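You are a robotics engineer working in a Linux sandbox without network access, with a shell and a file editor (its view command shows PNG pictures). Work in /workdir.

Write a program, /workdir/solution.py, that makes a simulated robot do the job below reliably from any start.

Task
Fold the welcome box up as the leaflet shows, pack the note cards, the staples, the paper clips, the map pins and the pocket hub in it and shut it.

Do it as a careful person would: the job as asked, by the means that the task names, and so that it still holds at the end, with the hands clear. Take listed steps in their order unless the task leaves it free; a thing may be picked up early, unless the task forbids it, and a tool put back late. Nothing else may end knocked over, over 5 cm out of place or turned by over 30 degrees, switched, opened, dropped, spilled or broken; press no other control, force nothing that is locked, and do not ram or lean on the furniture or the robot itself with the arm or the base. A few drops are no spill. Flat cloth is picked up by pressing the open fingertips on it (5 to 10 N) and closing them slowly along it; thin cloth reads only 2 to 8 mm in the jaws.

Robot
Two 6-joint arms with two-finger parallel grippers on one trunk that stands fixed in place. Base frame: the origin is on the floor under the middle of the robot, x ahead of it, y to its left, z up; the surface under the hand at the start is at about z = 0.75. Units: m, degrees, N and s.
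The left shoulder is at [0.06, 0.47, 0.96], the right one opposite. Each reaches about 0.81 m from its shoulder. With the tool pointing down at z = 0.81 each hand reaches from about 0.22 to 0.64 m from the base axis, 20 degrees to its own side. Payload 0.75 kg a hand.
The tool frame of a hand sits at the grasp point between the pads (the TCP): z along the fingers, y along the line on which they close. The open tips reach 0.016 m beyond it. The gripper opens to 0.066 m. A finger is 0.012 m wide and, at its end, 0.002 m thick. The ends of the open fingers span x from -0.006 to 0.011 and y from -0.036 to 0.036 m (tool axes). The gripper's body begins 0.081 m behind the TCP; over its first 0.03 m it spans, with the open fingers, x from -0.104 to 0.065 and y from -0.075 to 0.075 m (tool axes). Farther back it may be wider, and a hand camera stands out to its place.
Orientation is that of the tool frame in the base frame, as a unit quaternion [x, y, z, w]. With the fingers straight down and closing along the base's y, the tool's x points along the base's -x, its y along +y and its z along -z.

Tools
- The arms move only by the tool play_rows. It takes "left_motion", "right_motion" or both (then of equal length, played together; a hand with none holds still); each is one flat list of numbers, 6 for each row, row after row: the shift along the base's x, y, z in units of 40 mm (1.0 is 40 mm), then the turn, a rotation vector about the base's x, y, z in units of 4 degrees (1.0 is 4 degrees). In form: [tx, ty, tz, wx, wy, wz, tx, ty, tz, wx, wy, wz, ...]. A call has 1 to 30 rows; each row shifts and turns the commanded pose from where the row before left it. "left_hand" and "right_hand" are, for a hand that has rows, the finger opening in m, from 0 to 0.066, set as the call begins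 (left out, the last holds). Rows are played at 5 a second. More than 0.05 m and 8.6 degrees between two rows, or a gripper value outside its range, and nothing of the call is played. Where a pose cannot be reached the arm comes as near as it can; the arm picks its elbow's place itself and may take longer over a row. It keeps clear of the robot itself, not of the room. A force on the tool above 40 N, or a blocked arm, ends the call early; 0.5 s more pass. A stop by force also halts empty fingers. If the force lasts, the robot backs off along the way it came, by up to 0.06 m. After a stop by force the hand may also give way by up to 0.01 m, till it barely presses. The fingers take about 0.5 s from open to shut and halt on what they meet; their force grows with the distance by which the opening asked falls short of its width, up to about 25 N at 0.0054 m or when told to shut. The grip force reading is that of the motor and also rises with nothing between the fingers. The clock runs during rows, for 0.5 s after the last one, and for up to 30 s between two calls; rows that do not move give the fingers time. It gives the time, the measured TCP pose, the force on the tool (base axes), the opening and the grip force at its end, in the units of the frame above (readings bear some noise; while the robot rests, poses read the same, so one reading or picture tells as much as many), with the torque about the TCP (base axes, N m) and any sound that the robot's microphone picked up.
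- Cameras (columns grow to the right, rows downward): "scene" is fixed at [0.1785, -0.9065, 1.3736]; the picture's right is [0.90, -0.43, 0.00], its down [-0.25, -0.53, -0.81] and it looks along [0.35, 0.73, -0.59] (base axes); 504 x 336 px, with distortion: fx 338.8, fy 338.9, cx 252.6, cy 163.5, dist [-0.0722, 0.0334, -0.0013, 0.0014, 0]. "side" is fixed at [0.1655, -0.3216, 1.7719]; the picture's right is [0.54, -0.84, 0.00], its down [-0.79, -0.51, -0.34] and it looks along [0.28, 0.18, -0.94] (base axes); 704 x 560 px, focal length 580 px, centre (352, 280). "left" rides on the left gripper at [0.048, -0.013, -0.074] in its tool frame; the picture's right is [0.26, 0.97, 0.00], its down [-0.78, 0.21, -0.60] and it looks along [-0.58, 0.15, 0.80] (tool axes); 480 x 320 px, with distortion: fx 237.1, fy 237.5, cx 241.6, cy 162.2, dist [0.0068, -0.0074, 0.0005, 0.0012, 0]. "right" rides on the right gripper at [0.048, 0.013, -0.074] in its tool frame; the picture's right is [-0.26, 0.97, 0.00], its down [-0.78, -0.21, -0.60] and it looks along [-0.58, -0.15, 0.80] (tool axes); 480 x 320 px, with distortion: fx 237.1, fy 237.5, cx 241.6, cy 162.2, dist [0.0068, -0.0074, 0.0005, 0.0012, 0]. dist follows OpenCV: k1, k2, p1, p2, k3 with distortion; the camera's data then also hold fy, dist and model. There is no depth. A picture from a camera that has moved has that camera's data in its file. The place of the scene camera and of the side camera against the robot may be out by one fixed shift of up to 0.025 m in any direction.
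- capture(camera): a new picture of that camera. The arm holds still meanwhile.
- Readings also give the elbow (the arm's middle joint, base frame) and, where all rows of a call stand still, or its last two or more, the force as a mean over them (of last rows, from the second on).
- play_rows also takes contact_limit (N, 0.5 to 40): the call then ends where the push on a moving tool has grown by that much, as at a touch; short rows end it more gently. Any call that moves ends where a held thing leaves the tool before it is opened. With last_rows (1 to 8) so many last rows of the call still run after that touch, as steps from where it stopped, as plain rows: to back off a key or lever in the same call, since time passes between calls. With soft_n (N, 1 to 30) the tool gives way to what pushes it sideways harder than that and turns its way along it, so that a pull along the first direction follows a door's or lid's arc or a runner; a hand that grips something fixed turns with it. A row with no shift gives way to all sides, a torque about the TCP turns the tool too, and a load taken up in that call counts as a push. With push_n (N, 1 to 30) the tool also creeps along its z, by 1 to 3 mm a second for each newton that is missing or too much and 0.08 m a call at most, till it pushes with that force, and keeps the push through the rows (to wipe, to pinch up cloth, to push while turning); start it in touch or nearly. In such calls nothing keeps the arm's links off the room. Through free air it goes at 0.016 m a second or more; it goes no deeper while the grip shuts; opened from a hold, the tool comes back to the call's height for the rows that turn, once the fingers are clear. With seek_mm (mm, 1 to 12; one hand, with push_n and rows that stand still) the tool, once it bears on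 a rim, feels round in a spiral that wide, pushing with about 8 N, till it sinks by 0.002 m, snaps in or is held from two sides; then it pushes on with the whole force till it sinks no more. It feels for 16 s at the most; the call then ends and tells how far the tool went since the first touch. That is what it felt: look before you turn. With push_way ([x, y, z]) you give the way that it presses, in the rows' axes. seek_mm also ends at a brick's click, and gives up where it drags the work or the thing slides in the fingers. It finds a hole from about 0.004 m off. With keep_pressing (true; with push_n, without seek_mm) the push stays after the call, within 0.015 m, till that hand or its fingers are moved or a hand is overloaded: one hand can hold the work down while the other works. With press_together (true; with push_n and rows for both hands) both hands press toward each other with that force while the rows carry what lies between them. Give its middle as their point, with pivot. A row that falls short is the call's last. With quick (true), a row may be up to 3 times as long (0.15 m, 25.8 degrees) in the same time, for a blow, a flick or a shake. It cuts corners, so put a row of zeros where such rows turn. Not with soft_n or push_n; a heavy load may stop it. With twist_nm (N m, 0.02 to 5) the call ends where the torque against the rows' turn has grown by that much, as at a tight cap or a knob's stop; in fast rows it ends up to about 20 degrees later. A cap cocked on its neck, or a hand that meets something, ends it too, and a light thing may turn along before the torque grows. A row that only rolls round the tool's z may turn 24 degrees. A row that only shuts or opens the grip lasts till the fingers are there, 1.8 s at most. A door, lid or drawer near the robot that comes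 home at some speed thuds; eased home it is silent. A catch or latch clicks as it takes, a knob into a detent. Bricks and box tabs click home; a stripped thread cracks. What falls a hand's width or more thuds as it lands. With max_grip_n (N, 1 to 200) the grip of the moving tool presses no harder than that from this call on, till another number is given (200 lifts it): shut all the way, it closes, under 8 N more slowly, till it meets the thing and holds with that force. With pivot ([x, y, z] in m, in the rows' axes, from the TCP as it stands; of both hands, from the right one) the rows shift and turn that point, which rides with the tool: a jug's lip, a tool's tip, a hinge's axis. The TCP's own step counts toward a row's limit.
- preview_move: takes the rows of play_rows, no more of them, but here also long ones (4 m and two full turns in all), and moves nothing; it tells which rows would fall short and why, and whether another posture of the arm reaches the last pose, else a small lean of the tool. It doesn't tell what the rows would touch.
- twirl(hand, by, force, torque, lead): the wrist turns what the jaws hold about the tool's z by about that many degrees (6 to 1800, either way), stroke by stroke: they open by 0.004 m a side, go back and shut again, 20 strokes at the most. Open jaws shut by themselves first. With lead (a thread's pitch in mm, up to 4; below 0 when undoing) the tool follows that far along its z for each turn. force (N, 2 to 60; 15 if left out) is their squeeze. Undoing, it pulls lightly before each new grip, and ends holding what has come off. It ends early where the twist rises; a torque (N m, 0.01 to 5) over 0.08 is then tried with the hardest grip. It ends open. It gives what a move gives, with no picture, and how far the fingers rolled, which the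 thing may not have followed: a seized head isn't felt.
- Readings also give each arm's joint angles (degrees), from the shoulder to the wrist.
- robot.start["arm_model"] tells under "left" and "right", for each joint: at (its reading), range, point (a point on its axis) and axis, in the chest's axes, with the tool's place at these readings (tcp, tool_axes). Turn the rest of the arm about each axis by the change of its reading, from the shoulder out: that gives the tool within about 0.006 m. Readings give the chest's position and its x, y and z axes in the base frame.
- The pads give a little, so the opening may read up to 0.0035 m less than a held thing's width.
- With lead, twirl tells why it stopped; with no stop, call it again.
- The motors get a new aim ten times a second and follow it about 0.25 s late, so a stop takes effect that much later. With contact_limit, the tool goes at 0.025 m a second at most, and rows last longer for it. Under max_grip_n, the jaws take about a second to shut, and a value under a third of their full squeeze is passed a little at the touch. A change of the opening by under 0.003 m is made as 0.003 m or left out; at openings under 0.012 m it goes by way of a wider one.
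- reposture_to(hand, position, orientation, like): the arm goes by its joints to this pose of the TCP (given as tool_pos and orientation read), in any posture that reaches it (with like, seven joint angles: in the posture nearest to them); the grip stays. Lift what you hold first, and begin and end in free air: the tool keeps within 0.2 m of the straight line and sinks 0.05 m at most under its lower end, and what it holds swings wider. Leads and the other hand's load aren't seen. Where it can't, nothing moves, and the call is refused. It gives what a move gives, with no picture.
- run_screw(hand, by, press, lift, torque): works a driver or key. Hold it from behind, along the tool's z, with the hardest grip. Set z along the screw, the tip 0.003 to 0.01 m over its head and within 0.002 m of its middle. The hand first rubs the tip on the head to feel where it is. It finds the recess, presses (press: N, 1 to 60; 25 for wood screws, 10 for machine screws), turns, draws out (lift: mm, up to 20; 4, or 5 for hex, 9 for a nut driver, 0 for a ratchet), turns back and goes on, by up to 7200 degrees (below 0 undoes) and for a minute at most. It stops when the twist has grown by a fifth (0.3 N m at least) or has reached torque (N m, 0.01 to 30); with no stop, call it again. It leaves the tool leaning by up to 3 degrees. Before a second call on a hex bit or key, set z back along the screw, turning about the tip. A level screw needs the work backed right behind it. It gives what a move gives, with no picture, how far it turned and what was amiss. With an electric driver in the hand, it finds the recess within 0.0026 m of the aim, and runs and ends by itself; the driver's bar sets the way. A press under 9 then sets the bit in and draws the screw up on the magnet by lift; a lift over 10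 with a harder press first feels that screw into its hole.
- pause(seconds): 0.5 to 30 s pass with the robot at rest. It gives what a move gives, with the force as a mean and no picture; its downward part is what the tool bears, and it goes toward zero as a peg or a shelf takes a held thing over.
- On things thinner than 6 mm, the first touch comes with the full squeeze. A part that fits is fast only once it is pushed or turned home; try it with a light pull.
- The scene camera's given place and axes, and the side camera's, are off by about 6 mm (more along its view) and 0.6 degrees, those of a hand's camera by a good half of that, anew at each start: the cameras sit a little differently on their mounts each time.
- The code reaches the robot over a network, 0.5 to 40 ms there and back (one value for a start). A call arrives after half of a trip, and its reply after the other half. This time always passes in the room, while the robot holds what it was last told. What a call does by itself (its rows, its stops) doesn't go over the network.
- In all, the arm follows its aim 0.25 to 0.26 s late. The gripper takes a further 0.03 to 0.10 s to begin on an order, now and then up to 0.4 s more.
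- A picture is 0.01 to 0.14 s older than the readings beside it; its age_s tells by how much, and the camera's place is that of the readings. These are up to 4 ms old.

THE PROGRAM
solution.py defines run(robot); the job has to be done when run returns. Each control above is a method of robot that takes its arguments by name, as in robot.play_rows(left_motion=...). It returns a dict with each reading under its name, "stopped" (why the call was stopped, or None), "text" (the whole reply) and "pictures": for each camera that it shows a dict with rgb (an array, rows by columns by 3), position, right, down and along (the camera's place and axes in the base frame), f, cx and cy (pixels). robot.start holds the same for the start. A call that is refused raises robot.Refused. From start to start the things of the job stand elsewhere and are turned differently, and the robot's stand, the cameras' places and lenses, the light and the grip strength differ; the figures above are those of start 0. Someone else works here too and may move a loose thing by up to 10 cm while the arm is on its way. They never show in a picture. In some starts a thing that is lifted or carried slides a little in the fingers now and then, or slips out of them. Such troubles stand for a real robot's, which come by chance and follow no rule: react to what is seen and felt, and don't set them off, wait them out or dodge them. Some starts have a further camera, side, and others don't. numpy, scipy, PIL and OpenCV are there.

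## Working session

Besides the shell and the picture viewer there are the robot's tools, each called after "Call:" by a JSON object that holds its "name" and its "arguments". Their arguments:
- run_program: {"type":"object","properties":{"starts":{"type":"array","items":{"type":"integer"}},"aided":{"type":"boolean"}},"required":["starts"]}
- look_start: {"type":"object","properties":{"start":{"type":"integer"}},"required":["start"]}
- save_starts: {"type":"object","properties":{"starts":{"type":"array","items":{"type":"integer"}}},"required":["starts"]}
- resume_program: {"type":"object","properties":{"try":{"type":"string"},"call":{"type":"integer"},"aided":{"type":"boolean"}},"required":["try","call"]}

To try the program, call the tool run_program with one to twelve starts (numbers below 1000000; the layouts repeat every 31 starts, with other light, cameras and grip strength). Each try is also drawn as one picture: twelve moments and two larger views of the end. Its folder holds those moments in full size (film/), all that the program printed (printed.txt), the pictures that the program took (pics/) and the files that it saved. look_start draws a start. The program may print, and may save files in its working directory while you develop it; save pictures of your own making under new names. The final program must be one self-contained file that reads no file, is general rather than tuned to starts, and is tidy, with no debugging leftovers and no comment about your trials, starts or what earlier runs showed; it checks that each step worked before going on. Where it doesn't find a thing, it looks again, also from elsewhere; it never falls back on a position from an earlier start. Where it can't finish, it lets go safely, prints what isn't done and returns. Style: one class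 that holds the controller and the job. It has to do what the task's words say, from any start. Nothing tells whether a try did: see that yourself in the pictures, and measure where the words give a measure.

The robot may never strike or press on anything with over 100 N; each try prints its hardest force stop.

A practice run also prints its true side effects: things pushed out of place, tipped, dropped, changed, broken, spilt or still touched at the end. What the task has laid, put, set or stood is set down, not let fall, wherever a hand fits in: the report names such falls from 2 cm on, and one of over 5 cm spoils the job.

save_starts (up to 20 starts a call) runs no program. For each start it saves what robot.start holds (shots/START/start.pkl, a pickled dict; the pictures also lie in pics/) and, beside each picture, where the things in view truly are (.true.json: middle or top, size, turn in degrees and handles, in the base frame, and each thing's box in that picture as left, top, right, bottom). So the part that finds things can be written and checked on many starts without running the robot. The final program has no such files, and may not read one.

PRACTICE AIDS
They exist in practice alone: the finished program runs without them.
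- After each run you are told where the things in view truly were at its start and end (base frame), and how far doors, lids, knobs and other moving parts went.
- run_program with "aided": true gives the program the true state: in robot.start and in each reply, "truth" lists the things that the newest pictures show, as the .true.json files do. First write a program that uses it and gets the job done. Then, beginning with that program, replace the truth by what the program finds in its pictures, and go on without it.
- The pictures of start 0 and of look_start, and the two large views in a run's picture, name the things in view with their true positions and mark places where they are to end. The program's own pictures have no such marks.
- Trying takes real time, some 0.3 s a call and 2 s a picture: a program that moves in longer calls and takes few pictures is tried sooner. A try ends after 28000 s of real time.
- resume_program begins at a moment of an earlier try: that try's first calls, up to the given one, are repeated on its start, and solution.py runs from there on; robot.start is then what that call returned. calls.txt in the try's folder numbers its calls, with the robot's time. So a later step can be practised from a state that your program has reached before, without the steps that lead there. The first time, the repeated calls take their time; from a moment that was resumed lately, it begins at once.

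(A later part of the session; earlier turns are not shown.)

```bash
cd /workdir && cat p/4job.py
```

```text
    # ------------------------------------------------------------------ moving and holding the box

    def crease(self, name, along=0.0, turned=False):
        """The frame on a panel's crease, fixed to its parent or turned with it: x outward, z toward the box's inside."""
        panel = PANELS[name]
        return panel_frames(self.place, self.angle)[name if turned else panel.parent] @ panel.crease @ pose((0, along, 0))

    def arrange(self, plan, moving=()):
        """Slides the box to the nearest place where the plan finds a good way, and gives that way."""
        for slack in (0, 8, 16, 24):
            here, angles, found = self.place, self.angle, (2 * POOR, None)
            for cost, place in self.places():
                if GOOD - slack - cost <= found[0]:
                    break
                self.place, self.angle, self.bar = place, {**angles, **dict.fromkeys(moving, np.nan)}, max(POOR, found[0] + cost)
                way = plan()
                self.place, self.angle, self.bar = here, angles, POOR
                if way and (place is here or self.shift_way(place)):
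                    found = min(way.score + slack * (place is here), GOOD - slack) - cost, place, way
            if found[1] is here:
                self.make_room(found[2].hand, found[2].path)
                return found[2]
            if found[1] is None:
                break
            self.shift_box(found[1])
        raise Trouble("there is no place where the hands get at the box")

    def places(self):
        """The places that the box can be slid to, cheapest first; while it is flat it can't be turned."""
        here, rim = self.place, on_panels(pose(), self.angle, EDGES.panel[::3], EDGES.middle[::3])

        def room(place):
            return min(self.furniture_room(apply(place, rim), TABLE + 0.02) - 0.01, self.table_room(apply(place, [(0, -0.08, 0), (0, 0.08, 0)])).min() - 0.045)

        yield 0, here
        least = min(0, room(here)) - 0.003
        moves = np.array(list(product(np.arange(-0.24, 0.25, 0.02), np.arange(-0.39, 0.4, 0.03), rad(range(-176, 177, 8)) if self.handles() else [0])))
        costs = 3 + norm(moves * (40, 40, 6), axis=1)
        for cost, (x, y, turn) in zip(np.sort(costs), moves[np.argsort(costs)]):
            place = pose((x, y, 0)) @ here @ pose(R=rot_z(turn))
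            if room(place) >= least + 0.003 and all(room(blend(here, place, s)) > least for s in np.linspace(0.1, 0.9, 7)):
                yield cost + 300 * max(0, -room(place)), place

    def handles(self):
        return [name for name in ("left side", "right side") if self.angle[name] > 75]

    def shift_way(self, goal):
        """To take a standing side near its top, or else to press on the floor, and to slide the box to a place."""
        if self.handles():
            grips = [tip_at(self.crease(name, 0, True), (0.022, 0, 0), axes((-1, lean, 0), (0, 0, side)))
                     for name, side, lean in product(self.handles(), (1, -1), (0, -0.5, 0.5))]
            ways = [Rec(hand=hand, grip=grip, cost=20 + 20 * grip[2, 2]) for hand, grip in product(SHOULDER, grips)]
        else:
            ways = [Rec(hand=hand, grip=leaning(hand, apply(self.place, (0, 0.01, BOARD + 0.0001 * tilt)), tilt), cost=0.1 * tilt)
                    for hand, tilt in product(SHOULDER, (0, 20, 35))]
        return self.best(ways, lambda way, s: blend(self.place, goal, s) @ inverse(self.place) @ way.grip, np.linspace([0], 1, 9), 0.03)

    def shift_box(self, goal):
        way = self.shift_way(goal)
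        hand = way.hand
        self.park(OTHER[hand])
        self.travel(hand, pose((0, 0, 0.04)) @ way.grip, opening=0.03 if self.handles() else WIDE, max_grip_n=200)
        self.move(hand, way.grip, speed=0.05)
        if self.handles():
            self.stay(hand, opening=0)
            self.move(hand, *way.poses[1:], speed=0.07, spin=18)
            self.stay(hand, opening=0.024)
        else:
            self.press(hand, 10)
            self.move(hand, *way.poses[1:], speed=0.05, force=3.3 * unit(goal[:3, 3] - self.place[:3, 3]) - (0, 0, 10))
            self.stay(hand, 2, force=(0, 0, -10))
        self.place = goal
        self.let_go(hand, 0.045)
        self.look(hand)

    def anchored(self, way, opening, points):
        """Adds to a way how the other hand can hold the box down meanwhile, at one of these points of it."""
        hand = OTHER[way.hand]
        holds = [Rec(hand=hand, down=leaning(hand, apply(self.place, point) + (0, 0, 0.008 * np.sin(rad(tilt))), tilt, 0, swing), cost=0.05 * tilt + 0.5 * i)
                 for (i, point), tilt, swing in product(enumerate(points), (10, 30, 42, 54), (0, -30, 30, -60, 60))]
        way.hold = self.best(holds, self.over, [[0.03], [0]], 0.02,
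                             others=self.cloud(way.hand, way.path, opening), touch=TABLE + points[0][2] + 0.018)
        if way.hold:
            way.score = min(way.score, way.hold.score)
        return way.hold

    @staticmethod
    def over(hold, height):
        return pose((0, 0, height)) @ hold.down

    def hold_down(self, hold, newtons):
        self.travel(hold.hand, self.over(hold, 0.02), opening=0.02, max_grip_n=200)
        self.move(hold.hand, hold.down, speed=0.04)
        self.press(hold.hand, newtons)

    def let_go(self, hand, height=0.08):
        """Takes the load off the fingertips without dragging them, and lifts them."""
        start = self.aim(hand)
        inward = unit((SHOULDER[hand] - start[:3, 3]) * (1, 1, 0))
        for lift in ((0, 0, height), (0, 0, height) + 0.3 * height * inward, (0, 0, 0.025), (0, 0, 0.012)):
            poses = [pose((0, 0, z)) @ start for z in (0.0005, 0.001, 0.0015, 0.002, 0.003, 0.006, 0.012) if self.arm[hand].force.any()]
            if joint_path(hand, in_rows(start, poses + [pose(lift) @ start], 0.1, 30), self.arm[hand].q):
                break
        self.move(hand, *poses, pose(lift) @ start, force=(0, 0, 0))

    # ------------------------------------------------------------------ folding

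    def stance(self, way, pin, opening, tilt, z=0.0):
        """One fingertip on the card beside a crease, the other out over the panel, tilted toward the first."""
        z += BOARD / 2 + 0.0015 * np.sin(rad(tilt))
        R, tip = axes((0, 0, -1), (way.side, 0, 0)), (0, -way.side * opening / 2, TIP)
        T = tip_at(way.frame, (-pin, 0, z), rot_y(-rad(tilt)) @ R, tip)
        for _ in range(3 if way.planar and tilt > 0 else 0):
            out = way.frame[:3, :3].T @ (T[:3, 3] - SHOULDER[way.hand])
            lean = np.arctan(out[1] / out[0] * np.sin(rad(tilt)))
            T = tip_at(way.frame, (-pin, 0, z + 0.0055 * abs(np.sin(lean))), rot_y(-rad(tilt)) @ rot_x(lean) @ R, tip)
        return T

    def pinch_way(self, name):
        frame, ways = self.crease(name), []
        for hand, side, planar in product(SHOULDER, (1, -1), (False, True)):
            out = frame[:3, :3].T @ (frame[:3, 3] - SHOULDER[hand])
            if not planar or abs(out[1]) < 0.4 * out[0]:
                ways.append(Rec(hand=hand, frame=frame, side=side, planar=planar, cost=2 * planar))
        return self.best(ways, self.stance, [(0.015, WIDE, 0, 0.06), (0.015, WIDE, -3)] + [(0.03, 0.045, t) for t in np.linspace(0, 50, 6)], 0.05)

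    def fold(self, name, least, goal):
        """Rolls a panel over, stroke by stroke, till it stays at the least angle or beyond."""
        length = apply(inverse(PANELS[name].crease), np.c_[PANELS[name].outline, PANELS[name].outline[:, 0]])[:, 0].max()
        hold = goal / self.keep
        for _ in range(9):
            angle = self.angle[name]
            if angle >= least:
                return
            way = self.arrange(lambda: self.pinch_way(name))
            self.stroke(way, max(0, angle), length + 0.047 * (name == "wall top"), hold)
            self.angle[name] = min(goal, angle + 29)
            self.look(way.hand, name)
            self.p(name, f"hold {hold:.0f} set {self.angle[name]:.1f} score {way.score:.0f}")
            if angle > 0.8 * goal:
                hold = min(170, hold + (goal - self.angle[name]) / self.keep)
        raise Trouble(f"the {name} doesn't stay up")

    def stroke(self, way, angle, length, goal):
        """One finger pins the card inside the crease; the other takes the panel by its edge and rolls it over."""
        hand, slides, reach = way.hand, angle > 52, length * np.cos(rad(angle))
        pin = min(1.1 * length, WIDE - reach - 0.009) if slides else min(0.019, WIDE - reach - 0.0045)
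        span = min(WIDE, pin + max(0, reach) + 0.009)
        most = deg(np.arcsin(min(0.766, 0.73 * length / pin)))
        lean = -deg((BOARD + 0.0007) / span) if angle < 12 else 0

        def stance(opening, tilt, z=0.0):
            return self.stance(way, pin, opening, tilt, z)

        self.travel(hand, stance(span, lean, 0.012 + length * np.sin(rad(angle))), 0.8, opening=span, max_grip_n=200)
        self.move(hand, stance(span, lean, 0.004), speed=0.06)
        self.move(hand, stance(span, lean), speed=0.02)
        self.press(hand, 22)
        asked = least = jaw_gap(length, pin, goal, most) - 0.001
        if not slides:
            asked = max(least, jaw_gap(length, pin, angle, 0) - 0.02)
            self.move(hand, stance(jaw_gap(length, pin, angle, 0), lean), speed=0.007, opening=asked, max_grip_n=10)
        self.note(hand, f"closed pin {pin:.3f}")
        for tilts in np.array_split(np.linspace(0, most, 21), 4):
            span, grip = self.opening(hand), {}
            if slides:
                asked = max(least, jaw_gap(length, pin, np.interp(tilts[-1], (0, most), (angle + 12, goal)), tilts[-1]) - 0.0025)
                grip = dict(opening=asked, max_grip_n=18 if tilts[-1] < most else 200)
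            spans = np.linspace(span, asked + 0.002 if slides else span - 0.002, len(tilts))
            self.move(hand, *map(stance, spans, tilts), force=(0, 0, -21) - way.frame[:3, 0] * tilts[-1] / 20, **grip)
            self.note(hand, f"tilt {tilts[-1]:.0f} asked {asked:.3f}")
        self.wait(7)
        span = min(WIDE, self.opening(hand) + 0.008)
        self.move(hand, *[stance(span, most)] * 3, opening=span, max_grip_n=200, force=(0, 0, -8))
        self.move(hand, *[stance(WIDE, t) for t in np.linspace(most, 0, 9)[1:]], opening=WIDE, spin=40)
        self.let_go(hand, 0.055)

    @staticmethod
    def turned(way, angle, lift=0.0):
        """A grip on a panel that stands at this angle."""
        return pose((0, 0, lift)) @ way.frame @ pose(R=rot_y(-rad(angle))) @ way.grip

    def ear_way(self, name, goal):
        """To take an ear from above and turn it, while the other hand holds the flat end of the box down."""
        frame = self.crease(name)
        up, x = np.sign(frame[2, 1]), np.sign(PANELS[name].crease[0, 3])
        ways = [Rec(hand=hand, frame=frame, cost=0.2 * lean,
                    grip=tip_at(pose(), (0.038 + 0.0006 * lean, up * 0.002, 0), axes((np.tan(rad(lean)), -up, 0), (0, 0, side))))
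                for hand, side, lean in product(SHOULDER, (1, -1), (0, 20) if "front" in name else (0,))]
        points = [(-0.08 * x, -0.165, BOARD), (0, -0.165, BOARD), (0.08 * x, -0.165, BOARD), (-0.06 * x, 0.2, BOARD), (-0.06 * x, 0.26, BOARD)]
        return self.best(ways, self.turned, np.linspace([self.angle[name]], goal, 8), 0, points)

    def fold_ear(self, name, low, high):
        """Turns an ear past its place, or back from it, till it rests between these angles."""
        goal, over = (low + high) / 2, 0
        for _ in range(5):
            angle = self.angle[name]
            if low <= angle <= high:
                return
            turn = min(168, (goal + over) / self.keep) if angle < low else goal - 15
            way = self.arrange(lambda: self.ear_way(name, turn))
            hand = way.hand
            self.hold_down(way.hold, 14)
            self.travel(hand, self.turned(way, angle, 0.035), 0.83, opening=0.022, max_grip_n=200)
            self.move(hand, self.turned(way, angle), speed=0.06)
            self.stay(hand, opening=0)
            self.move(hand, *[self.turned(way, a, 0.002) for a in np.linspace(angle, turn, 22)], spin=41)
            self.wait(8)
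            self.note(hand, "turned")
            self.move(hand, *[self.turned(way, a, 0.002) for a in np.linspace(turn, goal, 9)[1:]], spin=41)
            self.stay(hand, opening=0.018)
            self.move(hand, self.turned(way, goal, 0.04))
            self.let_go(way.hold.hand)
            self.angle[name] = goal
            self.look(hand, name)
            self.p(name, f"turn {turn:.0f} set {self.angle[name]:.1f} score {way.score:.0f}")
            over += np.clip(goal - self.angle[name], 0, 6)
        raise Trouble(f"the {name} doesn't stay turned in")

    def raise_sides(self):
        sides = sorted(("left side", "right side"), key=lambda name: -getattr(self.pinch_way(name), "score", -99))
        for name in sides:
            self.fold(name, 86.5, 94)

    def turn_ears(self):
        for end, low, high in (("back ear", 87, 96), ("front ear", 84, 90)):
            for name in ("left " + end, "right " + end):
                self.look(nearer_hand(self.place), name)
                self.fold_ear(name, low, high)
```

```bash
cd /workdir && cat p/5front.py p/dev.py p/x.py
```

```text
    # ------------------------------------------------------------------ the front wall

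    @staticmethod
    def straddle(way, x, z, tilt, opening):
        """The outer fingertip at this place against a crease, the tool tilted away from the box."""
        R = rot_y(rad(tilt)) @ axes((0, 0, -1), (way.side, 0, 0)) @ rot_y(rad(way.lean * np.interp(tilt, (0, 50), (1, way.stays))))
        return tip_at(way.frame, (x, 0, z), R, (0, way.side * opening / 2, TIP))

    def straddle_way(self, name, steps, leans):
        ways = [Rec(hand=hand, side=side, lean=lean, stays=stays, frame=frame, cost=0.08 * abs(lean) * (1 + 2 * stays))
                for frame in (self.crease(name, 0.025), self.crease(name, -0.025))
                for hand, side, lean, stays in product(SHOULDER, (1, -1), leans, (0, 0.5)) if lean or not stays]
        return self.best(ways, self.straddle, steps, steps[0][3], FLOOR_HOLDS)

    def raise_front(self):
        """Bends the inner wall up; then one finger goes under it and lifts it, with the front wall, on an arc."""
        self.fold("wall top", 20, 31)
        walls = rad(np.linspace(0, 80, 9))
        steps = [(0.112, 0.04, 42, 0.05), (0.106, 0.014, 42, 0.05), (0.08, 0.007, 44, 0.05)]
        for wall in walls:
            x, _, z = rot_y(-wall) @ ((0.048, 0, 0) + rot_y(-rad(self.angle["wall top"] + 14)) @ (0.031, 0, -BOARD / 2))
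            steps.append((x, z, 50, 0.05))
        way = self.arrange(lambda: self.straddle_way("front wall", steps, (0, 35, -35)), ["front wall"])
        hand = way.hand
        self.hold_down(way.hold, 19)
        self.travel(hand, way.poses[0], 0.86, opening=0.05, max_grip_n=200)
        self.move(hand, *way.poses[1:3], speed=0.05)
        for wall, T in zip(walls, way.poses[3:]):
            self.move(hand, T, speed=0.04, force=way.frame[:3, :3] @ rot_y(-wall - 0.26) @ (0, 0, 4))
            self.catch_up(hand)
            self.note(hand, f"raise {deg(wall):.0f}")
        self.wait(6)
        self.move(hand, self.straddle(way, 0.1, 0.055, 50, 0.05), force=(0, 0, 0))
        self.angle["front wall"] = 44.0
        self.let_go(way.hold.hand)
        self.look(hand, "front wall", "wall top")

    def lock_front(self):
        """One finger rolls the inner wall over and down; the other holds the front wall upright against it."""
        way = self.arrange(lambda: self.straddle_way("front wall", [step[:4] for step in LOCKING], (0, 20, -20, 35, -35, 45, -45)), ["front wall"])
        self.p("lock", way.hand, way.side, way.lean, way.stays, round(way.score))
        hand = way.hand
        self.hold_down(way.hold, 19)
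        self.travel(hand, way.poses[0], 0.88, opening=LOCKING[0][3], max_grip_n=200)
        for T, (*_, opening, inward, down) in zip(way.poses[1:], LOCKING[1:]):
            self.move(hand, T, speed=0.03, spin=14, force=way.frame[:3, :3] @ (-inward, 0, -down), opening=opening * (opening > 0.01))
            self.catch_up(hand)
            self.note(hand, f"lock {_}")
        self.wait(4)
        self.note(hand, "squeezed")
        closed = self.opening(hand) < 0.0115
        self.stay(hand, 3, force=(0, 0, 0))
        self.stay(hand, opening=0.024 if closed else WIDE)
        self.let_go(hand, 0.06)
        self.let_go(way.hold.hand)
        self.angle.update({"front wall": 90.0, "wall top": 78.0, "inner wall": 101.0})
        self.look(way.hold.hand, "front wall")
        if not closed or self.angle["front wall"] < 80:
            raise Trouble("the front wall sprang open again")

    def press_on(self, point, newtons):
        """Presses straight down on a point of the box; gives the clicks heard."""
        def plan():
            ways = [Rec(hand=hand, down=tip_at(self.place, point, rot_y(rad(tilt)) @ axes((0, 0, -1), (side, 0, 0)), (0.0025, 0, TIP)), cost=0.2 * abs(tilt))
                    for hand, side, tilt in product(SHOULDER, (1, -1), (0, -15, 15))]
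            return self.best(ways, self.over, [[0.04], [0]], 0.02)

        way, before = self.arrange(plan), self.clicks
        self.hold_down(way, newtons)
        self.wait(3)
        self.note(way.hand, "pressed")
        self.let_go(way.hand, 0.04)
        return self.clicks - before

    def seat_front(self):
        self.p("clicks", self.press_on((0, -0.0756, 0.051), 24))
        self.angle.update({"wall top": 90.0, "inner wall": 90.0})
        self.look(nearer_hand(self.place), "front wall")

    # ------------------------------------------------------------------ the lid

    def lid_point(self, wall, lid, along, off=0.0):
        """A point off the outside of the lid, against the back wall's crease."""
        return rot_y(-rad(wall)) @ ((0.0475, 0, 0) + rot_y(-rad(lid)) @ (along, 0, -BOARD / 2 - off))

    def lift_way(self):
        hinge, ways = self.crease("back wall"), []
        for wing in ("left lid wing", "right lid wing"):
            frame = pose((0.015, 0, 0)) @ inverse(hinge) @ self.crease(wing, 0, True)
            ways += [Rec(hand=hand, cost=0, grip=frame @ pose((0.022, 0, 0), axes((-1, 0, 0), (0, 0, side)))) for hand, side in product(SHOULDER, (1, -1))]
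        return self.best(ways, lambda way, a: tip_at(hinge, rot_y(-a) @ way.grip[:3, 3], rot_y(-a / 2) @ way.grip[:3, :3]),
                         np.linspace([0], rad(42), 8), 0.02, FLOOR_HOLDS)

    def lift_lid(self):
        """Lifts the lid by a wing, so that it stays clear of the table."""
        way = self.arrange(self.lift_way)
        hand = way.hand
        self.hold_down(way.hold, 16)
        self.travel(hand, way.poses[0] @ pose((0, 0, -0.035)), opening=0.026, max_grip_n=200)
        self.move(hand, way.poses[0], speed=0.06)
        self.stay(hand, opening=0)
        self.move(hand, *way.poses[1:], speed=0.07)
        self.wait(5)
        self.move(hand, *way.poses[:3:-1])
        self.stay(hand, opening=0.025)
        self.move(hand, way.poses[4] @ pose((0, 0, -0.05)))
        self.let_go(way.hold.hand)
        self.angle["back wall"] = 13.0
        self.look(hand, "back wall", "lid")

    def raise_back(self):
        """One finger goes under the lid and raises it, with the back wall, till that stands against the ears."""
        def step(wall, lid, along=0.133, off=0.0):
            x, _, z = self.lid_point(wall, lid, along, off)
            return x, z, 52, WIDE

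        wall, lid = self.angle["back wall"], self.angle["lid"]
        steps = [step(wall, lid, 0.2, 0.005), step(wall, lid, 0.17, 0.015), step(wall, lid, off=0.015)]
        steps += [step(a, lid + b) for a, b in zip(np.linspace(wall, 82, 7), np.linspace(6, 14, 7))]
        way = self.arrange(lambda: self.straddle_way("back wall", steps, (0, 35, -35)), ["back wall"])
        self.hold_down(way.hold, 16)
        self.travel(way.hand, self.straddle(way, *steps[0]), 0.9, opening=WIDE, max_grip_n=200)
        self.move(way.hand, *[self.straddle(way, *s) for s in steps[1:]], speed=0.06)
        self.wait(6)
        self.note(way.hand, "raised")
        back = [step(a, lid + 4, off=0.005) for a in (82, 68, 50)] + [step(50, lid, 0.2, 0.04)]
        self.move(way.hand, *[self.straddle(way, *s) for s in back])
        self.angle["back wall"] = 42.0
        self.let_go(way.hold.hand)
        self.look(way.hand, "back wall", "lid")

    def on_lid(self, way, wall, lid, along, tilt, off=0.0):
        """The fingertips on the outside of the lid, this far from its crease."""
        point = self.lid_point(wall, lid, along, off + 0.0055 * abs(np.sin(rad(wall + lid + tilt))))
        return tip_at(way.frame, point, rot_y(rad(tilt)) @ rot_x(rad(way.lean)) @ axes((0, 0, -1), (0, way.side, 0)), (0.0025, 0, TIP))

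    def sweep_steps(self):
        wall, lid = self.angle["back wall"], self.angle["lid"]
        tilt = np.interp(wall + lid, (60, 150), (70, 33))
        return ([(wall, lid, 0.185 if wall < 55 else 0.13, tilt, 0.03), (wall, lid, 0.13, tilt, 0.012)]
                + [step for step in SWEEP if step[0] + step[1] > wall + lid + 5])

    def sweep_way(self, steps):
        ways = [Rec(hand=hand, side=side, lean=lean, frame=self.crease("back wall"), cost=0.1 * abs(lean))
                for hand, side, lean in product(SHOULDER, (1, -1), (0, 15, -15))]
        return self.best(ways, self.on_lid, steps, 0.012, [(x, -0.082, 0.0508) for x in (0, 0.03, -0.03)])


import sys, pickle, copy, time, traceback
np.set_printoptions(precision=4,suppress=True,linewidth=200)
KNOWN=('taken','stopped','text','t','truth','pictures','chest position','chest axes','arm_model')
def short(k): return ''.join(w[0] for w in k.split())
class Dev(BoxPacker):
    def __init__(s,robot,state=None):
        super().__init__(robot); s.log=[]; s.truth={}; s.n=0; s.out=[]; s.states={}; s.last={}; s.gauge=np.eye(4)
        if state:
            s.__dict__.update(pickle.load(open(f'/workdir/runs/{state[0]}/states.pkl','rb'))[state[1]])
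            if state[0]<'076': s.fresh=set(s.truth); s.gauge=s.place@inverse(s.truebox())
        s.verbose=False; s.rescue=True; s.take(robot.start)
    def p(s,*a): s.out.append(' '.join(str(x) for x in a))
    def mark(s,name=None):
        s.states[s.n]=copy.deepcopy({k:v for k,v in s.__dict__.items() if k not in('robot','reading','log','out','states','light')})
        if name: s.p('MARK',name,s.n,'t',s.reading['t'])
    def call(s,control,**a):
        s.n+=1; r=s.take(super().call(control,**a))
        if control=='capture':
            c=a['camera']; s.log.append(dict(cam=c,tag=str(s.n),pic=r['pictures'][c],r={k:v for k,v in s.reading.items() if k not in('pictures','truth','text')},truth=dict(s.truth),fresh=s.fresh))
        return r
    def take(s,r):
        s.fresh=set()
        for t in r.get('truth') or []:
            k=t['name'].replace('welcome box ',''); s.truth[k]=t; s.fresh.add(k)
        if r.get('stopped'): s.p(s.n,'STOP',r['stopped'][8:75])
        for k in r:
            if k not in KNOWN and not k.startswith(('left_','right_','stopped in')) and 'allow a turn' not in k and k!='stops so far': s.p(s.n,'NOTE',k[:60],':',str(r[k])[:90])
        return r
    def cap(s,c): s.call('capture',camera=c)
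    def truebox(s):
        tr=s.truth; a=[(0,0)];b=[tr['welcome box']['centre'][:2]]
        for k,p in PANELS.items():
            if p.parent=='floor' and k in s.fresh: a.append(p.crease[:2,3]);b.append(tr[k]['pivot'][:2])
        a=np.array(a)@[1,1j];b=np.array(b)@[1,1j]
        yaw=np.angle(((b-b.mean())*np.conj(a-a.mean())).sum()+0.01*np.exp(1j*rad(tr['welcome box']['yaw']))); c=b.mean()-a.mean()*np.exp(1j*yaw)
        return s.gauge@pose([c.real,c.imag,0.75],rot_z(yaw))
    def perr(s,A,B=None):
        B=s.truebox() if B is None else B
        return ' '.join(f'{v:.1f}' for v in (*(A[:2,3]-B[:2,3])*1000,deg(wrap(2*(heading(A)-heading(B))))/2))
    def shown(s,k,t):
        new=abs(s.last.get(k,0)-t['now'])>1.2
        if new: s.last[k]=t['now']
        return new
    def tr(s):
        if 'welcome box' not in s.fresh: return ''
        b=s.truth['welcome box']
        return ' '.join(map(str,['@',*b['centre'][:2],round(b['yaw'])%360,f"tilt{b['tilt']}" if b['tilt'] else '',*[short(k)+'='+str(round(t['now'])) for k,t in s.truth.items() if 'now' in t and k in s.fresh and s.shown(k,t)]]))
    def note(s,h,tag=''):
        if not s.verbose: return
        if isinstance(s.verbose,str): s.cap(OTHER[h] if s.verbose=='other' else s.verbose)
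        B=s.place[:3,:3]; s.mark()
        s.p(f'{s.n:3d}',tag,'e',*(B.T@(s.tool(h)[:3,3]-s.aim(h)[:3,3])*1000).round().astype(int),'F',*(B.T@s.reading[h+'_ft_force']).round().astype(int),'op',round(s.opening(h)*1000,1),round(s.reading[h+'_grasp_force']),s.tr())
    def track(s,view,names,reach):
        s.log[-1]['track']=dict(pose=view.pose,mask=np.packbits(np.isnan(view.shade)),names=names,reach=reach,place=s.place,angle=dict(s.angle))
        f=super().track(view,names,reach)
        if 'welcome box' in s.fresh:
            bad={k:round(f.angles[k]-s.truth[k]['now']) for k in PANELS if k in s.fresh and abs(f.angles[k]-s.truth[k]['now'])>2.5 and ('ear' not in k or k in names or s.angle[k])}
            s.p(s.n,'look',view.hand[0],'' if f.sure else 'UNSURE',f'{f.hits:.0f} {f.share:.2f} err',s.perr(f.place),*[f'{short(k)}{v:+d}' for k,v in bad.items()],s.tr())
            if s.rescue and f.sure and (any(abs(v)>8 for v in bad.values()) or norm(f.place[:2,3]-s.truebox()[:2,3])>0.008):
                s.p('RESCUE'); f.place=s.truebox(); f.angles.update({k:s.truth[k]['now'] for k in bad}); s.angle.update({k:s.truth[k]['now'] for k in bad})
        else: s.p(s.n,'look',view.hand[0],f.sure,f'{f.hits:.0f} {f.share:.2f}',*[f'{short(k)}={f.angles[k]:.0f}' for k in names])
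        return f
    def look(s,*a,**k):
        super().look(*a,**k); s.mark()
    def shift_box(s,goal):
        s.p('shift to',goal[:2,3].round(3),round(deg(heading(goal)))%360); super().shift_box(goal)
    def survey(s):
        super().survey(); cv2.imwrite('light.png',np.uint8(np.clip(np.nan_to_num(s.light),0,1.2)*200)[::-1,::-1])
        for h,a in s.arm.items(): s.p(h,deg(a.offset).round(1),(a.eye[:3,3]*1000).round(1))
        if s.truth:
            s.fresh=set(s.truth); t=s.truth.get('goods tray')
            s.p('box err',s.perr(s.place),s.tr(),'tray err',t and s.perr(s.tray,pose(t['centre'],rot_z(rad(t['yaw'])))),'edge',s.near_limit[1][[0,-1]].round(3))
            s.gauge=s.place@inverse(s.truebox())
        s.mark('surveyed')
def run(robot):
    t0=time.time(); d=Dev(robot,STATE)
    try: job(d)
    except Exception: d.p('EXC',repr(sys.exc_info()[1]),*[f'{f.name}:{f.lineno}' for f in traceback.extract_tb(sys.exc_info()[2])[1:]])
    d.p('real',round(time.time()-t0),'cpu',round(time.process_time()),'sim',d.reading['t'],'calls',d.n)
    pickle.dump(d.log,open('log.pkl','wb')); pickle.dump(d.states,open('states.pkl','wb')); open('out.txt','w').write('\n'.join(d.out)+'\n')
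STATE=None
def job(d):
    for h in SHOULDER: d.sync(h)
    d.survey()
    d.raise_sides(); d.mark('sides')
    d.turn_ears(); d.mark('ears')
    d.verbose='scene'; d.fold("wall top", 20, 31); d.verbose='other'
    d.raise_front(); d.mark('raised')
    d.lock_front(); d.verbose=False; d.seat_front(); d.mark('front')
    for k in ('left lid wing','right lid wing'): d.fold(k,88,94)
    d.mark('wings'); d.fold('lid flap',86,90); d.mark('flap')
    d.lift_lid(); d.raise_back(); d.mark('back')
```

```bash
cd /workdir && cat p/1see.py p/3see.py
```

```text
def blank_edges():
    """Short pieces of the blank's outline, creases and slots; fold names the panel that a crease turns."""
    pieces, names = [], list(PANELS)
    lines = [("floor", (x, -0.0765), (x + 0.034, -0.0765), True) for x in (-0.073, 0.039)]
    lines += [(name, a, b, False) for name, panel in PANELS.items() for a, b in zip(panel.outline, np.roll(panel.outline, -1, 0))]
    for name, a, b, slot in lines:
        run = np.subtract(b, a)
        n, out = round(norm(run) / 0.014), unit((run[1], -run[0]))
        for middle in (a + run * (i + 0.5) / n for i in range(n)):
            beside = [other for other, panel in PANELS.items() if name in (panel.parent, other) or other == PANELS[name].parent
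                      if cv2.pointPolygonTest(np.float32(panel.outline), tuple(middle + 0.001 * out), False) > 0]
            fold = -1 if slot or not beside else max(names.index(name), names.index(beside[0]))
            pieces.append((names.index(name), fold, slot, (*middle, BOARD / 2), (*run / n, 0), (*out, 0)))
    return Rec(**{key: np.array(column) for key, column in zip(("panel", "fold", "slot", "middle", "run", "out"), zip(*pieces))})


def view_of(picture):
    """A picture without distortion, with its camera and the logarithm of its brightness where that isn't black."""
    K = np.array([[picture["f"], 0, picture["cx"]], [0, picture.get("fy", picture["f"]), picture["cy"]], [0, 0, 1]])
    rgb = cv2.undistort(picture["rgb"], K, np.array(picture.get("dist", np.zeros(5)), float)).astype(np.float32)
    grey = rgb @ np.float32([0.2, 0.35, 0.45])
    black = cv2.morphologyEx(np.uint8(cv2.blur(grey, (3, 3)) < 0.27 * np.percentile(grey, 85)), cv2.MORPH_OPEN, np.ones((7, 7)))
    shade = np.where(cv2.dilate(black, np.ones((5, 5))), np.nan, np.log(grey + 8))
    R = Rotation.from_matrix(np.c_[picture["right"], picture["down"], picture["along"]]).as_matrix()
    return Rec(rgb=rgb, shade=shade, K=K, pose=pose(picture["position"], R))


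def project(view, points, camera=None):
    rays = apply(inverse(view.pose if camera is None else camera), points) @ view.K.T
    return rays[..., :2] / np.maximum(rays[..., 2:], 1e-3)


def sample(image, pixels):
    values = cv2.remap(image, np.float32(pixels).reshape(len(pixels), -1, 2), None, cv2.INTER_LINEAR, borderValue=[np.nan] * 3)
    return values.reshape(pixels.shape[:-1] + image.shape[2:])


def grid(low, high, cell, z=TABLE):
    """Points of a level plane, with x by rows and y by columns."""
    return np.stack(np.meshgrid(*(np.arange(a, b, cell) for a, b in zip(low, high)), [z], indexing="ij"), -1)[:, :, 0]


def on_panels(place, angles, panels, points):
    frames = np.array(list(panel_frames(place, angles).values()))[panels]
    return np.einsum("nij,nj->ni", frames[:, :3, :3], points) + frames[:, :3, 3]


def edges_in_sight(eye, place, angles):
    """The pieces of edge that show from a point: as a dark line, as the end of the white, or as a change of shade."""
    frames = panel_frames(place, angles)
    eyes = np.array([apply(inverse(frame), eye) for frame in frames.values()])
    ray = eyes[EDGES.panel] - EDGES.middle
    outward, folds = (ray * EDGES.out).sum(1), np.array([*angles.values(), 90])[EDGES.fold]
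    cut = (EDGES.fold < 0) & ~EDGES.slot & (outward > 0.35 * abs(ray[:, 2]))
    point = EDGES.middle + np.outer(~cut * np.sign(ray[:, 2]), (0, 0, BOARD / 2))
    room = on_panels(place, angles, EDGES.panel, point)
    groove = (abs(folds) <= 35) & (EDGES.fold == EDGES.panel) & (ray[:, 2] > 0) & (point[:, 1] > -0.08)
    shows = (groove | (abs(folds) > 35)) & np.isfinite(room[:, 0])
    for panel, frame, there in zip(PANELS.values(), frames.values(), eyes):
        local = apply(inverse(frame), room)
        share = (BOARD / 2 - local[:, 2]) / (there[2] - local[:, 2] + 1e-9)
        through = local + share[:, None] * (there - local)
        shows &= ~((abs(share - 0.5) < 0.5) & (outside(through, *panel.extent) < 0) & (abs(local[:, 2] - BOARD / 2) > 1e-5))
    kind = np.select((cut | EDGES.slot, groove, (EDGES.fold < 0) & (apply(inverse(place), room)[:, 2] < 0.008)), (LINE, GROOVE, RIM), STEP)
    return Rec(panel=EDGES.panel[shows], point=point[shows], run=EDGES.run[shows], out=EDGES.out[shows], kind=kind[shows],
               free=EDGES.fold[shows] < 0)


def edge_maps(shade):
    """How strongly each kind of edge shows in a picture, for sixteen directions across it."""
    known = np.float32(np.isfinite(shade))
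    smooth = cv2.GaussianBlur(np.nan_to_num(shade), (0, 0), 1.1) / (cv2.GaussianBlur(known, (0, 0), 1.1) + 1e-6)
    known, maps = cv2.erode(known, np.ones((3, 3))), []
    for a in np.arange(16) * np.pi / 8:
        def across(image):
            return np.tensordot(np.float32([np.cos(a), np.sin(a)]), np.gradient(image), 1)

        u, v = np.tensordot(rot_z(-a)[:2, :2], np.mgrid[-4:5, -4:5], 1)
        kernel = np.exp(-2 * u ** 2) * (abs(v) < 4.1)
        slope = cv2.filter2D(across(smooth), -1, kernel / kernel.sum())
        maps.append([cv2.dilate(np.clip(strength * known, 0, 1), np.ones((2, 2))) for strength in (30 * across(slope), -35 * slope, 20 * abs(slope))])
    maps = np.float32(maps)
    return np.float32([[m - cv2.blur(m, (21, 21)) * known for m in kinds] for kinds in maps])


def search_box(view, places, angles, reach, cell):
    """Tries places of the box with all level shifts within reach; gives the best one and its score."""
    eye, low = view.pose[:3, 3], places[0][:2, 3] - reach - 0.37
    maps = edge_maps(sample(view.shade, project(view, grid(low, places[0][:2, 3] + reach + 0.37, cell))))
    shifts, best = [np.arange(-r, r, cell) for r in np.broadcast_to(reach, 2)], (-1, None)
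    for place in places:
        seen = edges_in_sight(eye, place, angles)
        middle, end, out = (on_panels(place, angles, seen.panel, seen.point + d) for d in (0, seen.run, 0.001 * seen.out))
        scale = (eye[2] - TABLE) / np.maximum(eye[2] - middle[:, 2], 0.02)
        middle, end, out = (eye[:2] + (p - eye)[:, :2] * (eye[2] - TABLE) / np.maximum(eye[2] - p[:, 2:], 0.02) for p in (middle, end, out))
        normal = (end - middle) @ [[0, 1], [-1, 0]]
        normal *= np.sign((normal * (out - middle)).sum(1))[:, None]
        way = np.round(np.arctan2(normal[:, 1], normal[:, 0]) * 8 / np.pi).astype(int) % 16
        rows, columns = (np.clip((middle[:, k, None] + np.outer(scale, shifts[k]) - low[k]) / cell + 1, 0, maps.shape[2 + k] - 1).astype(int) for k in (0, 1))
        rows = ((way * 3 + seen.kind % 3)[:, None] * maps.shape[2] + rows) * maps.shape[3]
        score = np.tensordot(np.float32(WEIGHT[seen.kind]), maps.take(rows[:, :, None] + columns[:, None]), 1)
        i, j = np.unravel_index(score.argmax(), score.shape)
        if score[i, j] > best[0]:
            best = score[i, j], pose((shifts[0][i], shifts[1][j], 0)) @ place
    return best[::-1]


def find_edges(view, camera, place, angles, reach):
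    """Looks up to reach pixels across each piece of edge; gives where it is found and how clearly."""
    seen = edges_in_sight(camera[:3, 3], place, angles)
    middle, end, out = (project(view, on_panels(place, angles, seen.panel, seen.point + d), camera) for d in (0, 0.1 * seen.run, 0.001 * seen.out))
    normal = (end - middle) @ [[0, 1], [-1, 0]]
    normal *= (np.where((normal * (out - middle)).sum(1) < 0, -1, 1) / (norm(normal, axis=1) + 1e-9))[:, None]
    steps = np.arange(-reach - 5, reach + 5.1, 0.5)
    profile = sample(view.shade, middle[:, None, None] + steps[:, None, None] * normal[:, None, None]
                     + np.linspace(-4.5, 4.5, 9)[:, None] * (end - middle)[:, None, None]).mean(2)
    slope = np.gradient(gaussian_filter1d(profile, 1.5, truncate=2.5), axis=1)
    narrow, wide = (np.gradient(gaussian_filter1d(slope, width, truncate=2), axis=1) for width in (1.5, 3.5))
    strength = np.choose(seen.kind[:, None], (110 * narrow, -70 * slope, 70 * abs(slope), 550 * wide))
    a, b, c = strength[:, 9:-11], strength[:, 10:-10], strength[:, 11:-9]
    rating = np.where((b > a) & (b >= c), np.minimum(b, 2) * np.exp(-(steps[10:-10] / reach) ** 2), 0)
    k, n = rating.argmax(1), np.arange(len(rating))
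    shift = steps[10 + k] + np.nan_to_num(0.25 * (a - c) / np.minimum(a - 2 * b + c, -1e-6))[n, k].clip(-0.5, 0.5)
    seen.normal, seen.pixel, seen.open = normal, middle + shift[:, None] * normal, np.isfinite(b[:, b.shape[1] // 2])
    apart = middle[:, None] - middle
    alone = seen.open / np.exp(-(apart ** 2).sum(2) / 30 - (apart * normal).sum(2) ** 2 / 9).sum(1)
    seen.worth = alone * WEIGHT[seen.kind]
    seen.weight = seen.worth * np.where(rating[n, k] > 0, np.clip(1.3 * b[n, k] - 0.3, 0, 1), 0)
    found = np.nan_to_num(b[n, k] * np.exp(-(shift / reach) ** 2)) * (rating[n, k] > 0)
    seen.clarity = (alone * seen.free) @ (np.minimum(found, 1) - 0.4 + (seen.kind == LINE) * np.clip(found / 2 - 1, 0, 1))
    return seen


def finger_corners(views):
    """The pixels of the open fingertips' inner corners: the fingers are what is dark in all of a hand's pictures."""
    light, view = np.max([view.rgb.mean(2) / np.percentile(view.rgb, 85) for view in views], 0), views[0]
    corners = []
    for corner in CORNERS:
        near, beyond = project(view, [corner, corner * (1.2, 0.96, 1)], view.seat)
        pixels = grid(near - 30, near + 30, 0.25)[..., :2]
        pixels = pixels[sample(light, pixels) < 0.62]
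        corners.append(pixels[np.argsort(pixels @ (beyond - near))[-12:]].mean(0) if len(pixels) else near)
    return np.array(corners)


def doubts_of(camera_shift, camera_turn, box_shift, box_turn, angles=0):
    """How far each value of a fit may be off, from metres and degrees."""
    return 1e-6 + np.r_[[camera_shift] * 3, [rad(camera_turn)] * 3, box_shift, box_shift, rad(box_turn), np.broadcast_to(angles, len(PANELS))]


def fit_box(view, place, angles, doubts):
    """Fits the camera (6 values), the box's place (3) and its angles to the edges in a picture, each within its doubt."""
    def state(x):
        x = x * doubts
        return (view.pose @ pose(x[:3], rot_matrix(x[3:6])), place @ pose((*x[6:8], 0), rot_z(x[8])),
                {name: a + d for (name, a), d in zip(angles.items(), x[9:])})

    def misses(x):
        camera, *box = state(x)
        return ((project(view, on_panels(*box, seen.panel, seen.point), camera) - seen.pixel) * seen.normal).sum(1)

    x, ones = np.zeros(len(doubts)), np.eye(len(doubts))
    for reach in (7, 5, 4, 3, 2.5, 2.5):
        seen = find_edges(view, *state(x), reach)
        miss = misses(x)
        slopes, step = np.array([(misses(x + 0.01 * d) - miss) * 100 for d in ones]).T, 0 * x
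        for width in (0.6, 0.35, 0.25, 0.25):
            weight = 2 * seen.weight ** 2 / (1 + ((miss + slopes @ step) / (width * reach)) ** 2) ** 2
            known = slopes.T * weight @ slopes
            step = -np.linalg.solve(known + ones, slopes.T @ (weight * miss) + x)
        x = x + step
    camera, place, angles = state(x)
    hits = seen.weight * (abs(miss + slopes @ step) < 1)
    return Rec(camera=camera, place=place, angles=angles, known=known / np.outer(doubts, doubts), seen=seen, miss=miss + slopes @ step,
               doubts=doubts * np.sqrt(np.diag(np.linalg.inv(known + ones))), hits=hits.sum(),
               share=hits.sum() / (seen.worth.sum() + 1e-6))


LINE, RIM, STEP, GROOVE = range(4)
WEIGHT = np.array([1, 1, 0.45, 0.6])
PANELS = blank_panels()
EDGES = blank_edges()
DOWN = axes((0, 0, -1), (0, 1, 0))
SIGHT = pose((0.048, 0, -0.074), rot_y(rad(-18)))         # the middle of what a hand's camera sees past the fingers
CORNERS = np.array([(0.0078, y, TIP) for y in (-0.0333, 0.0333)])

    # ------------------------------------------------------------------ seeing

    def snap(self, camera):
        """A new picture; one from a hand gets its true place, and the fingers are blanked out."""
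        view = view_of(self.call("capture", camera=camera)["pictures"][camera])
        if camera in self.arm:
            view.hand, view.q, view.read = camera, self.read_joints(camera), view.pose
            view.seat = inverse(self.read_pose(camera)) @ view.read
            points = hand_points(round(self.opening(camera), 3))[0]
            for side in (1, -1):
                finger = apply(self.read_pose(camera), points[(side * points[:, 1] >= 0) & (points[:, 2] > -0.06)])
                cv2.fillConvexPoly(view.shade, cv2.convexHull(np.int32(project(view, finger))), np.nan)
            view.pose = self.true_camera(view)
        return view

    def true_camera(self, view):
        arm = self.arm[view.hand]
        return arm.mount @ forward(view.hand, view.q + arm.offset) @ inverse(forward(view.hand, view.q)) @ view.read @ arm.eye

    def viewpoints(self, hand, target, distances, swings=(0,)):
        """Joint angles at which the hand's camera sees a point of the room past the fingers."""
        found = []
        for distance, tilt, swing, roll in product(distances, (-15, 5, 25, 40, 52), swings, range(-150, 151, 30)):
            q = joints_for(hand, leaning(hand, target, tilt, roll, swing) @ pose((0, 0, TIP - distance)) @ inverse(SIGHT))
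            if joint_room(q) > 15 and q[4] > rad(20) and q[2] < rad(135) and abs(q[0]) < rad(75) and self.room(hand, [q], WIDE, None if self.arm[OTHER[hand]].force.any() else ()) > 0.025:
                found.append(q)
        return found

    def peer(self, hand, target, distance, tried=()):
        """A picture of a point from as straight above it as the arm easily gets, in a posture unlike the tried views'."""
        options = [q for q in self.viewpoints(hand, target, (distance, distance + 0.06)) if all(norm(q - view.q) > 0.8 for view in tried)]
        if not options:
            raise Trouble(f"the {hand} hand gets no new view")
        q = min(options, key=lambda q: norm(q - self.arm[hand].q) + 8 * norm((forward(hand, q) @ SIGHT)[:2, 3] - target[:2]))
        self.travel(hand, forward(hand, q), opening=WIDE, max_grip_n=200)
        return self.snap(hand)

    def survey(self):
        """Finds the blank, and learns from pictures of it how far the joints and the hands' cameras are off."""
        for attempt in range(3):
            for hand in SHOULDER:
                self.park(hand)
            scene = self.snap("side" if attempt == 1 and "side" in self.robot.start["pictures"] else "scene")
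            places = [pose((0.45, 0, TABLE), rot_z(rad(a))) for a in range(0, 360, 2)]
            self.place = search_box(scene, places, self.angle, np.array([0.2, 0.45]), 0.004)[0]
            views = [view for hand in SHOULDER for view in self.circle_blank(hand)]
            if self.calibrate(views):
                rough = search_box(scene, [self.place], self.angle, 0.06, 0.004)[0]
                scene.pose = self.place @ inverse(rough) @ scene.pose
                scene.pose = fit_box(scene, self.place, self.angle, doubts_of(0.01, 0.5, 0, 0)).camera
                self.map_table(views + [scene])
                return self.map_table(views + [scene, self.peer(nearer_hand(self.tray), self.tray[:3, 3], 0.36)])
        raise Trouble("the blank isn't to be found")

    def circle_blank(self, hand):
        """Pictures of the flat blank from postures that are far apart."""
        target = min(apply(self.place, [(0, -0.03, 0), (0, 0.06, 0)]), key=lambda point: norm(point - SHOULDER[hand]))
        options = [q for q in self.viewpoints(hand, target, (0.28, 0.38, 0.45), (-60, 0, 60)) if forward(hand, q)[2, 3] > TABLE + 0.17]
        chosen, views = options[:1], []
        while 0 < len(chosen) < 8:
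            chosen.append(max(options, key=lambda q: norm((q - chosen) * (1, 1, 1, 1, 1, 0.6), axis=1).min()))
        for q in sorted(chosen, key=lambda q: q[5]):
            with suppress(Trouble):
                self.travel(hand, forward(hand, q), opening=WIDE)
                views.append(self.snap(hand))
        self.park(hand)
        return views

    def place_view(self, view):
        """Works out from where against the flat blank a picture was taken; tells whether that came out clearly."""
        view.pose = self.true_camera(view)
        places = [self.place @ pose((0, 0, z), rot_matrix(rad(turn)))
                  for z, *turn in product((0, -0.013, 0.013), (0, -3.5, 3.5), (0, -3.5, 3.5), range(-8, 9, 2))]
        view.pose = self.place @ inverse(search_box(view, places, self.angle, 0.09, 0.003)[0]) @ view.pose
        for _ in range(2):
            fit = fit_box(view, self.place, self.angle, doubts_of(0.02, 3.5, 0, 0))
            view.pose = fit.camera
        spread = np.linalg.inv(fit.known[:6, :6] + np.eye(6)) + np.diag(doubts_of(0.0007, 0.13, 0, 0)[:6] ** 2)
        view.from_blank, view.trust = inverse(self.place) @ fit.camera, np.linalg.cholesky(np.linalg.inv(spread))
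        return fit.hits > 35 and fit.share > 0.58

    def calibrate(self, views):
        """Fits the arms' mounts and zero errors, the cameras' seats and the blank's place; tells whether the pictures agree."""
        def misses(x):
            self.place = rough @ pose((*0.03 * x[:2], 0), rot_z(0.03 * x[2]))
            for (hand, arm), own in zip(self.arm.items(), x[3:].reshape(2, 6, 3)):
                arm.offset = np.r_[0.012 * own[0], 0.04 * own[1]]
                arm.eye = pose((0.004, 0.004, 0.006) * own[2], rot_matrix(0.006 * own[3]))
                arm.mount = pose(SHOULDER[hand] + (0.007, 0.007, 0.003) * own[4], rot_matrix(0.006 * own[5])) @ pose(-SHOULDER[hand])
            errors = [inverse(self.place @ view.from_blank) @ self.true_camera(view) for view in placed]
            return np.reshape([np.r_[E[:3, 3], rot_vector(E[:3, :3])] @ view.trust for E, view in zip(errors, placed)], (-1, 6))

        def all_misses(x):
            return np.r_[x, misses(x).ravel(), np.ravel([project(own[0], CORNERS, own[0].seat @ self.arm[own[0].hand].eye) - pixels
                                                         for own, pixels in zip(by_hand, corners)])]

        rough, placed = self.place, []
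        by_hand = [own for own in ([view for view in views if view.hand == hand] for hand in SHOULDER) if len(own) > 3]
        corners = [finger_corners(own) for own in by_hand]
        for _ in range(2):
            placed += [view for view in views if not any(view is other for other in placed) and self.place_view(view)]
            while placed:
                off = norm(misses(least_squares(all_misses, np.zeros(39), method="lm").x), axis=1)
                if off.max() < 7:
                    break
                del placed[off.argmax()]
        self.p("cal", *off.round().astype(int))
        for view in views:
            view.pose = self.true_camera(view)
        return all(sum(view.hand == hand for view in placed) >= 5 for hand in SHOULDER)

    def map_table(self, views):
        """Finds the table's near edge and the tray: what is dark from everywhere isn't the table's top."""
        cell, low = 0.004, np.array([0.1, -0.7])
        points = grid(low, (0.85, 0.7), cell)
        around = apply(self.place, grid((-0.13, -0.16), (0.13, 0.3), 0.01, 0))
        light = np.fmax.reduce([sample(view.rgb.min(2), project(view, points))
                                / np.nanpercentile(sample(view.rgb.min(2), project(view, around)), 85) for view in views])
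        top, ys = np.clip(light, 0.55, 0.8), np.linspace(-0.5, 0.3, 80)

        def rise(line):
            rows, columns = (np.polyval(line, ys) - low[0]) / cell, (ys - low[1]) / cell
            return np.nansum(sample(top, np.dstack([columns, rows + 2])) - sample(top, np.dstack([columns, rows - 2])))

        self.near_limit = ys, np.polyval(max(product(np.arange(-0.3, 0.3, 0.01), np.arange(0.12, 0.42, cell)), key=rise), ys)
        dark = np.float32(light < 0.65) * (points[..., 0] > np.interp(points[..., 1], *self.near_limit))
        spots, window = [], grid((-0.2, -0.2), (0.201, 0.201), cell, 0)
        for turn in rad(range(0, 180, 2)):
            gap = outside(window @ rot_z(turn), -TRAY, TRAY)
            match = cv2.filter2D(dark, -1, np.float32(np.clip(-gap / 0.006, -1, 1) * (gap < 0.02)))
            match = cv2.blur(match, (5, 5)) * (norm(points - self.place[:3, 3], axis=2) < 0.5) * (points[..., 0] < 0.62)
            spots.append((match.max(), pose(points.reshape(-1, 3)[match.argmax()], rot_z(turn))))
        self.tray = max(spots, key=lambda spot: spot[0])[1]
        self.light = light

        # The table is known to be free as far back as the blank and the tray lie.
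        blank = apply(self.place, grid((-0.149, -0.16), (0.15, 0.3), 0.0149, 0)).reshape(-1, 3)
        taken = np.vstack([blank, apply(self.tray, grid(-TRAY[:2] - 0.03, TRAY[:2] + 0.03, 0.01, 0)).reshape(-1, 3)])
        self.far_limit = ys, [np.max(taken[:, 0] + 0.02 - 0.6 * abs(taken[:, 1] - y), initial=max(0.54, x + 0.31)) for y, x in zip(*self.near_limit)]

    def track(self, view, names, reach):
        """Fits the box to a picture, starting with and without the named panels, which may stand otherwise than expected."""
        places = [self.place @ pose(R=rot_z(a)) for a in np.arange(-6 * reach, 6.01 * reach, 0.025)]
        fits = []
        for angles in (self.angle, {**self.angle, **dict.fromkeys(names, np.nan)})[:1 + bool(names)]:
            loose = {name: 0.2 if angle == 0 else 2 for name, angle in angles.items()}
            place = search_box(view, places, angles, reach, 0.002)[0]
            place, angles = fit_box(view, place, angles, doubts_of(0.0006, 0.1, 0.005, 2, [*loose.values()])).place, dict(self.angle)
            for name in names:
                def clarity(angle):
                    return find_edges(view, view.pose, place, {**angles, name: angle}, 2.5).clarity - 0.02 * abs(angle - self.angle[name])

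                least = max(-50 if "ear" in name else -3, angles[name] - 80)
                angles[name], loose[name] = max(np.arange(least, min(125, angles[name] + 35), 2.0), key=clarity), 8
            fits.append(fit_box(view, place, angles, doubts_of(0.0006, 0.1, 0.005, 2, [*loose.values()])))
        fit = max(fits, key=lambda fit: fit.hits * fit.share)
        fit.sure = (fit.share > 0.6 and fit.hits > 20 and fit.doubts[6:8].max() < 0.0015
                    and all(doubt < (3.5 if angle > 30 else 7) for doubt, angle in zip(fit.doubts[9:], fit.angles.values())))
        return fit

    def look(self, hand, *names):
        """Finds the box again, and how the named panels stand; where a picture leaves doubt, from elsewhere too."""
        frames = panel_frames(self.place, self.angle)
        target = np.mean([apply(frames[name], np.mean(PANELS[name].extent, 0)) for name in ("floor", *names[:1])], 0)
        views = []
        for distance, reach in ((0.3, 0.035), (0.3, 0.06), (0.38, 0.13), (0.33, 0.13), (0.27, 0.13)):
            views.append(self.peer(hand, target, distance, views))
            fit = self.track(views[-1], names, reach)
            if fit.sure:
                self.place = fit.place
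                self.angle = {name: angle if self.angle[name] or name in names else 0.0 for name, angle in fit.angles.items()}
                return
        raise Trouble("the box can't be made out")
```

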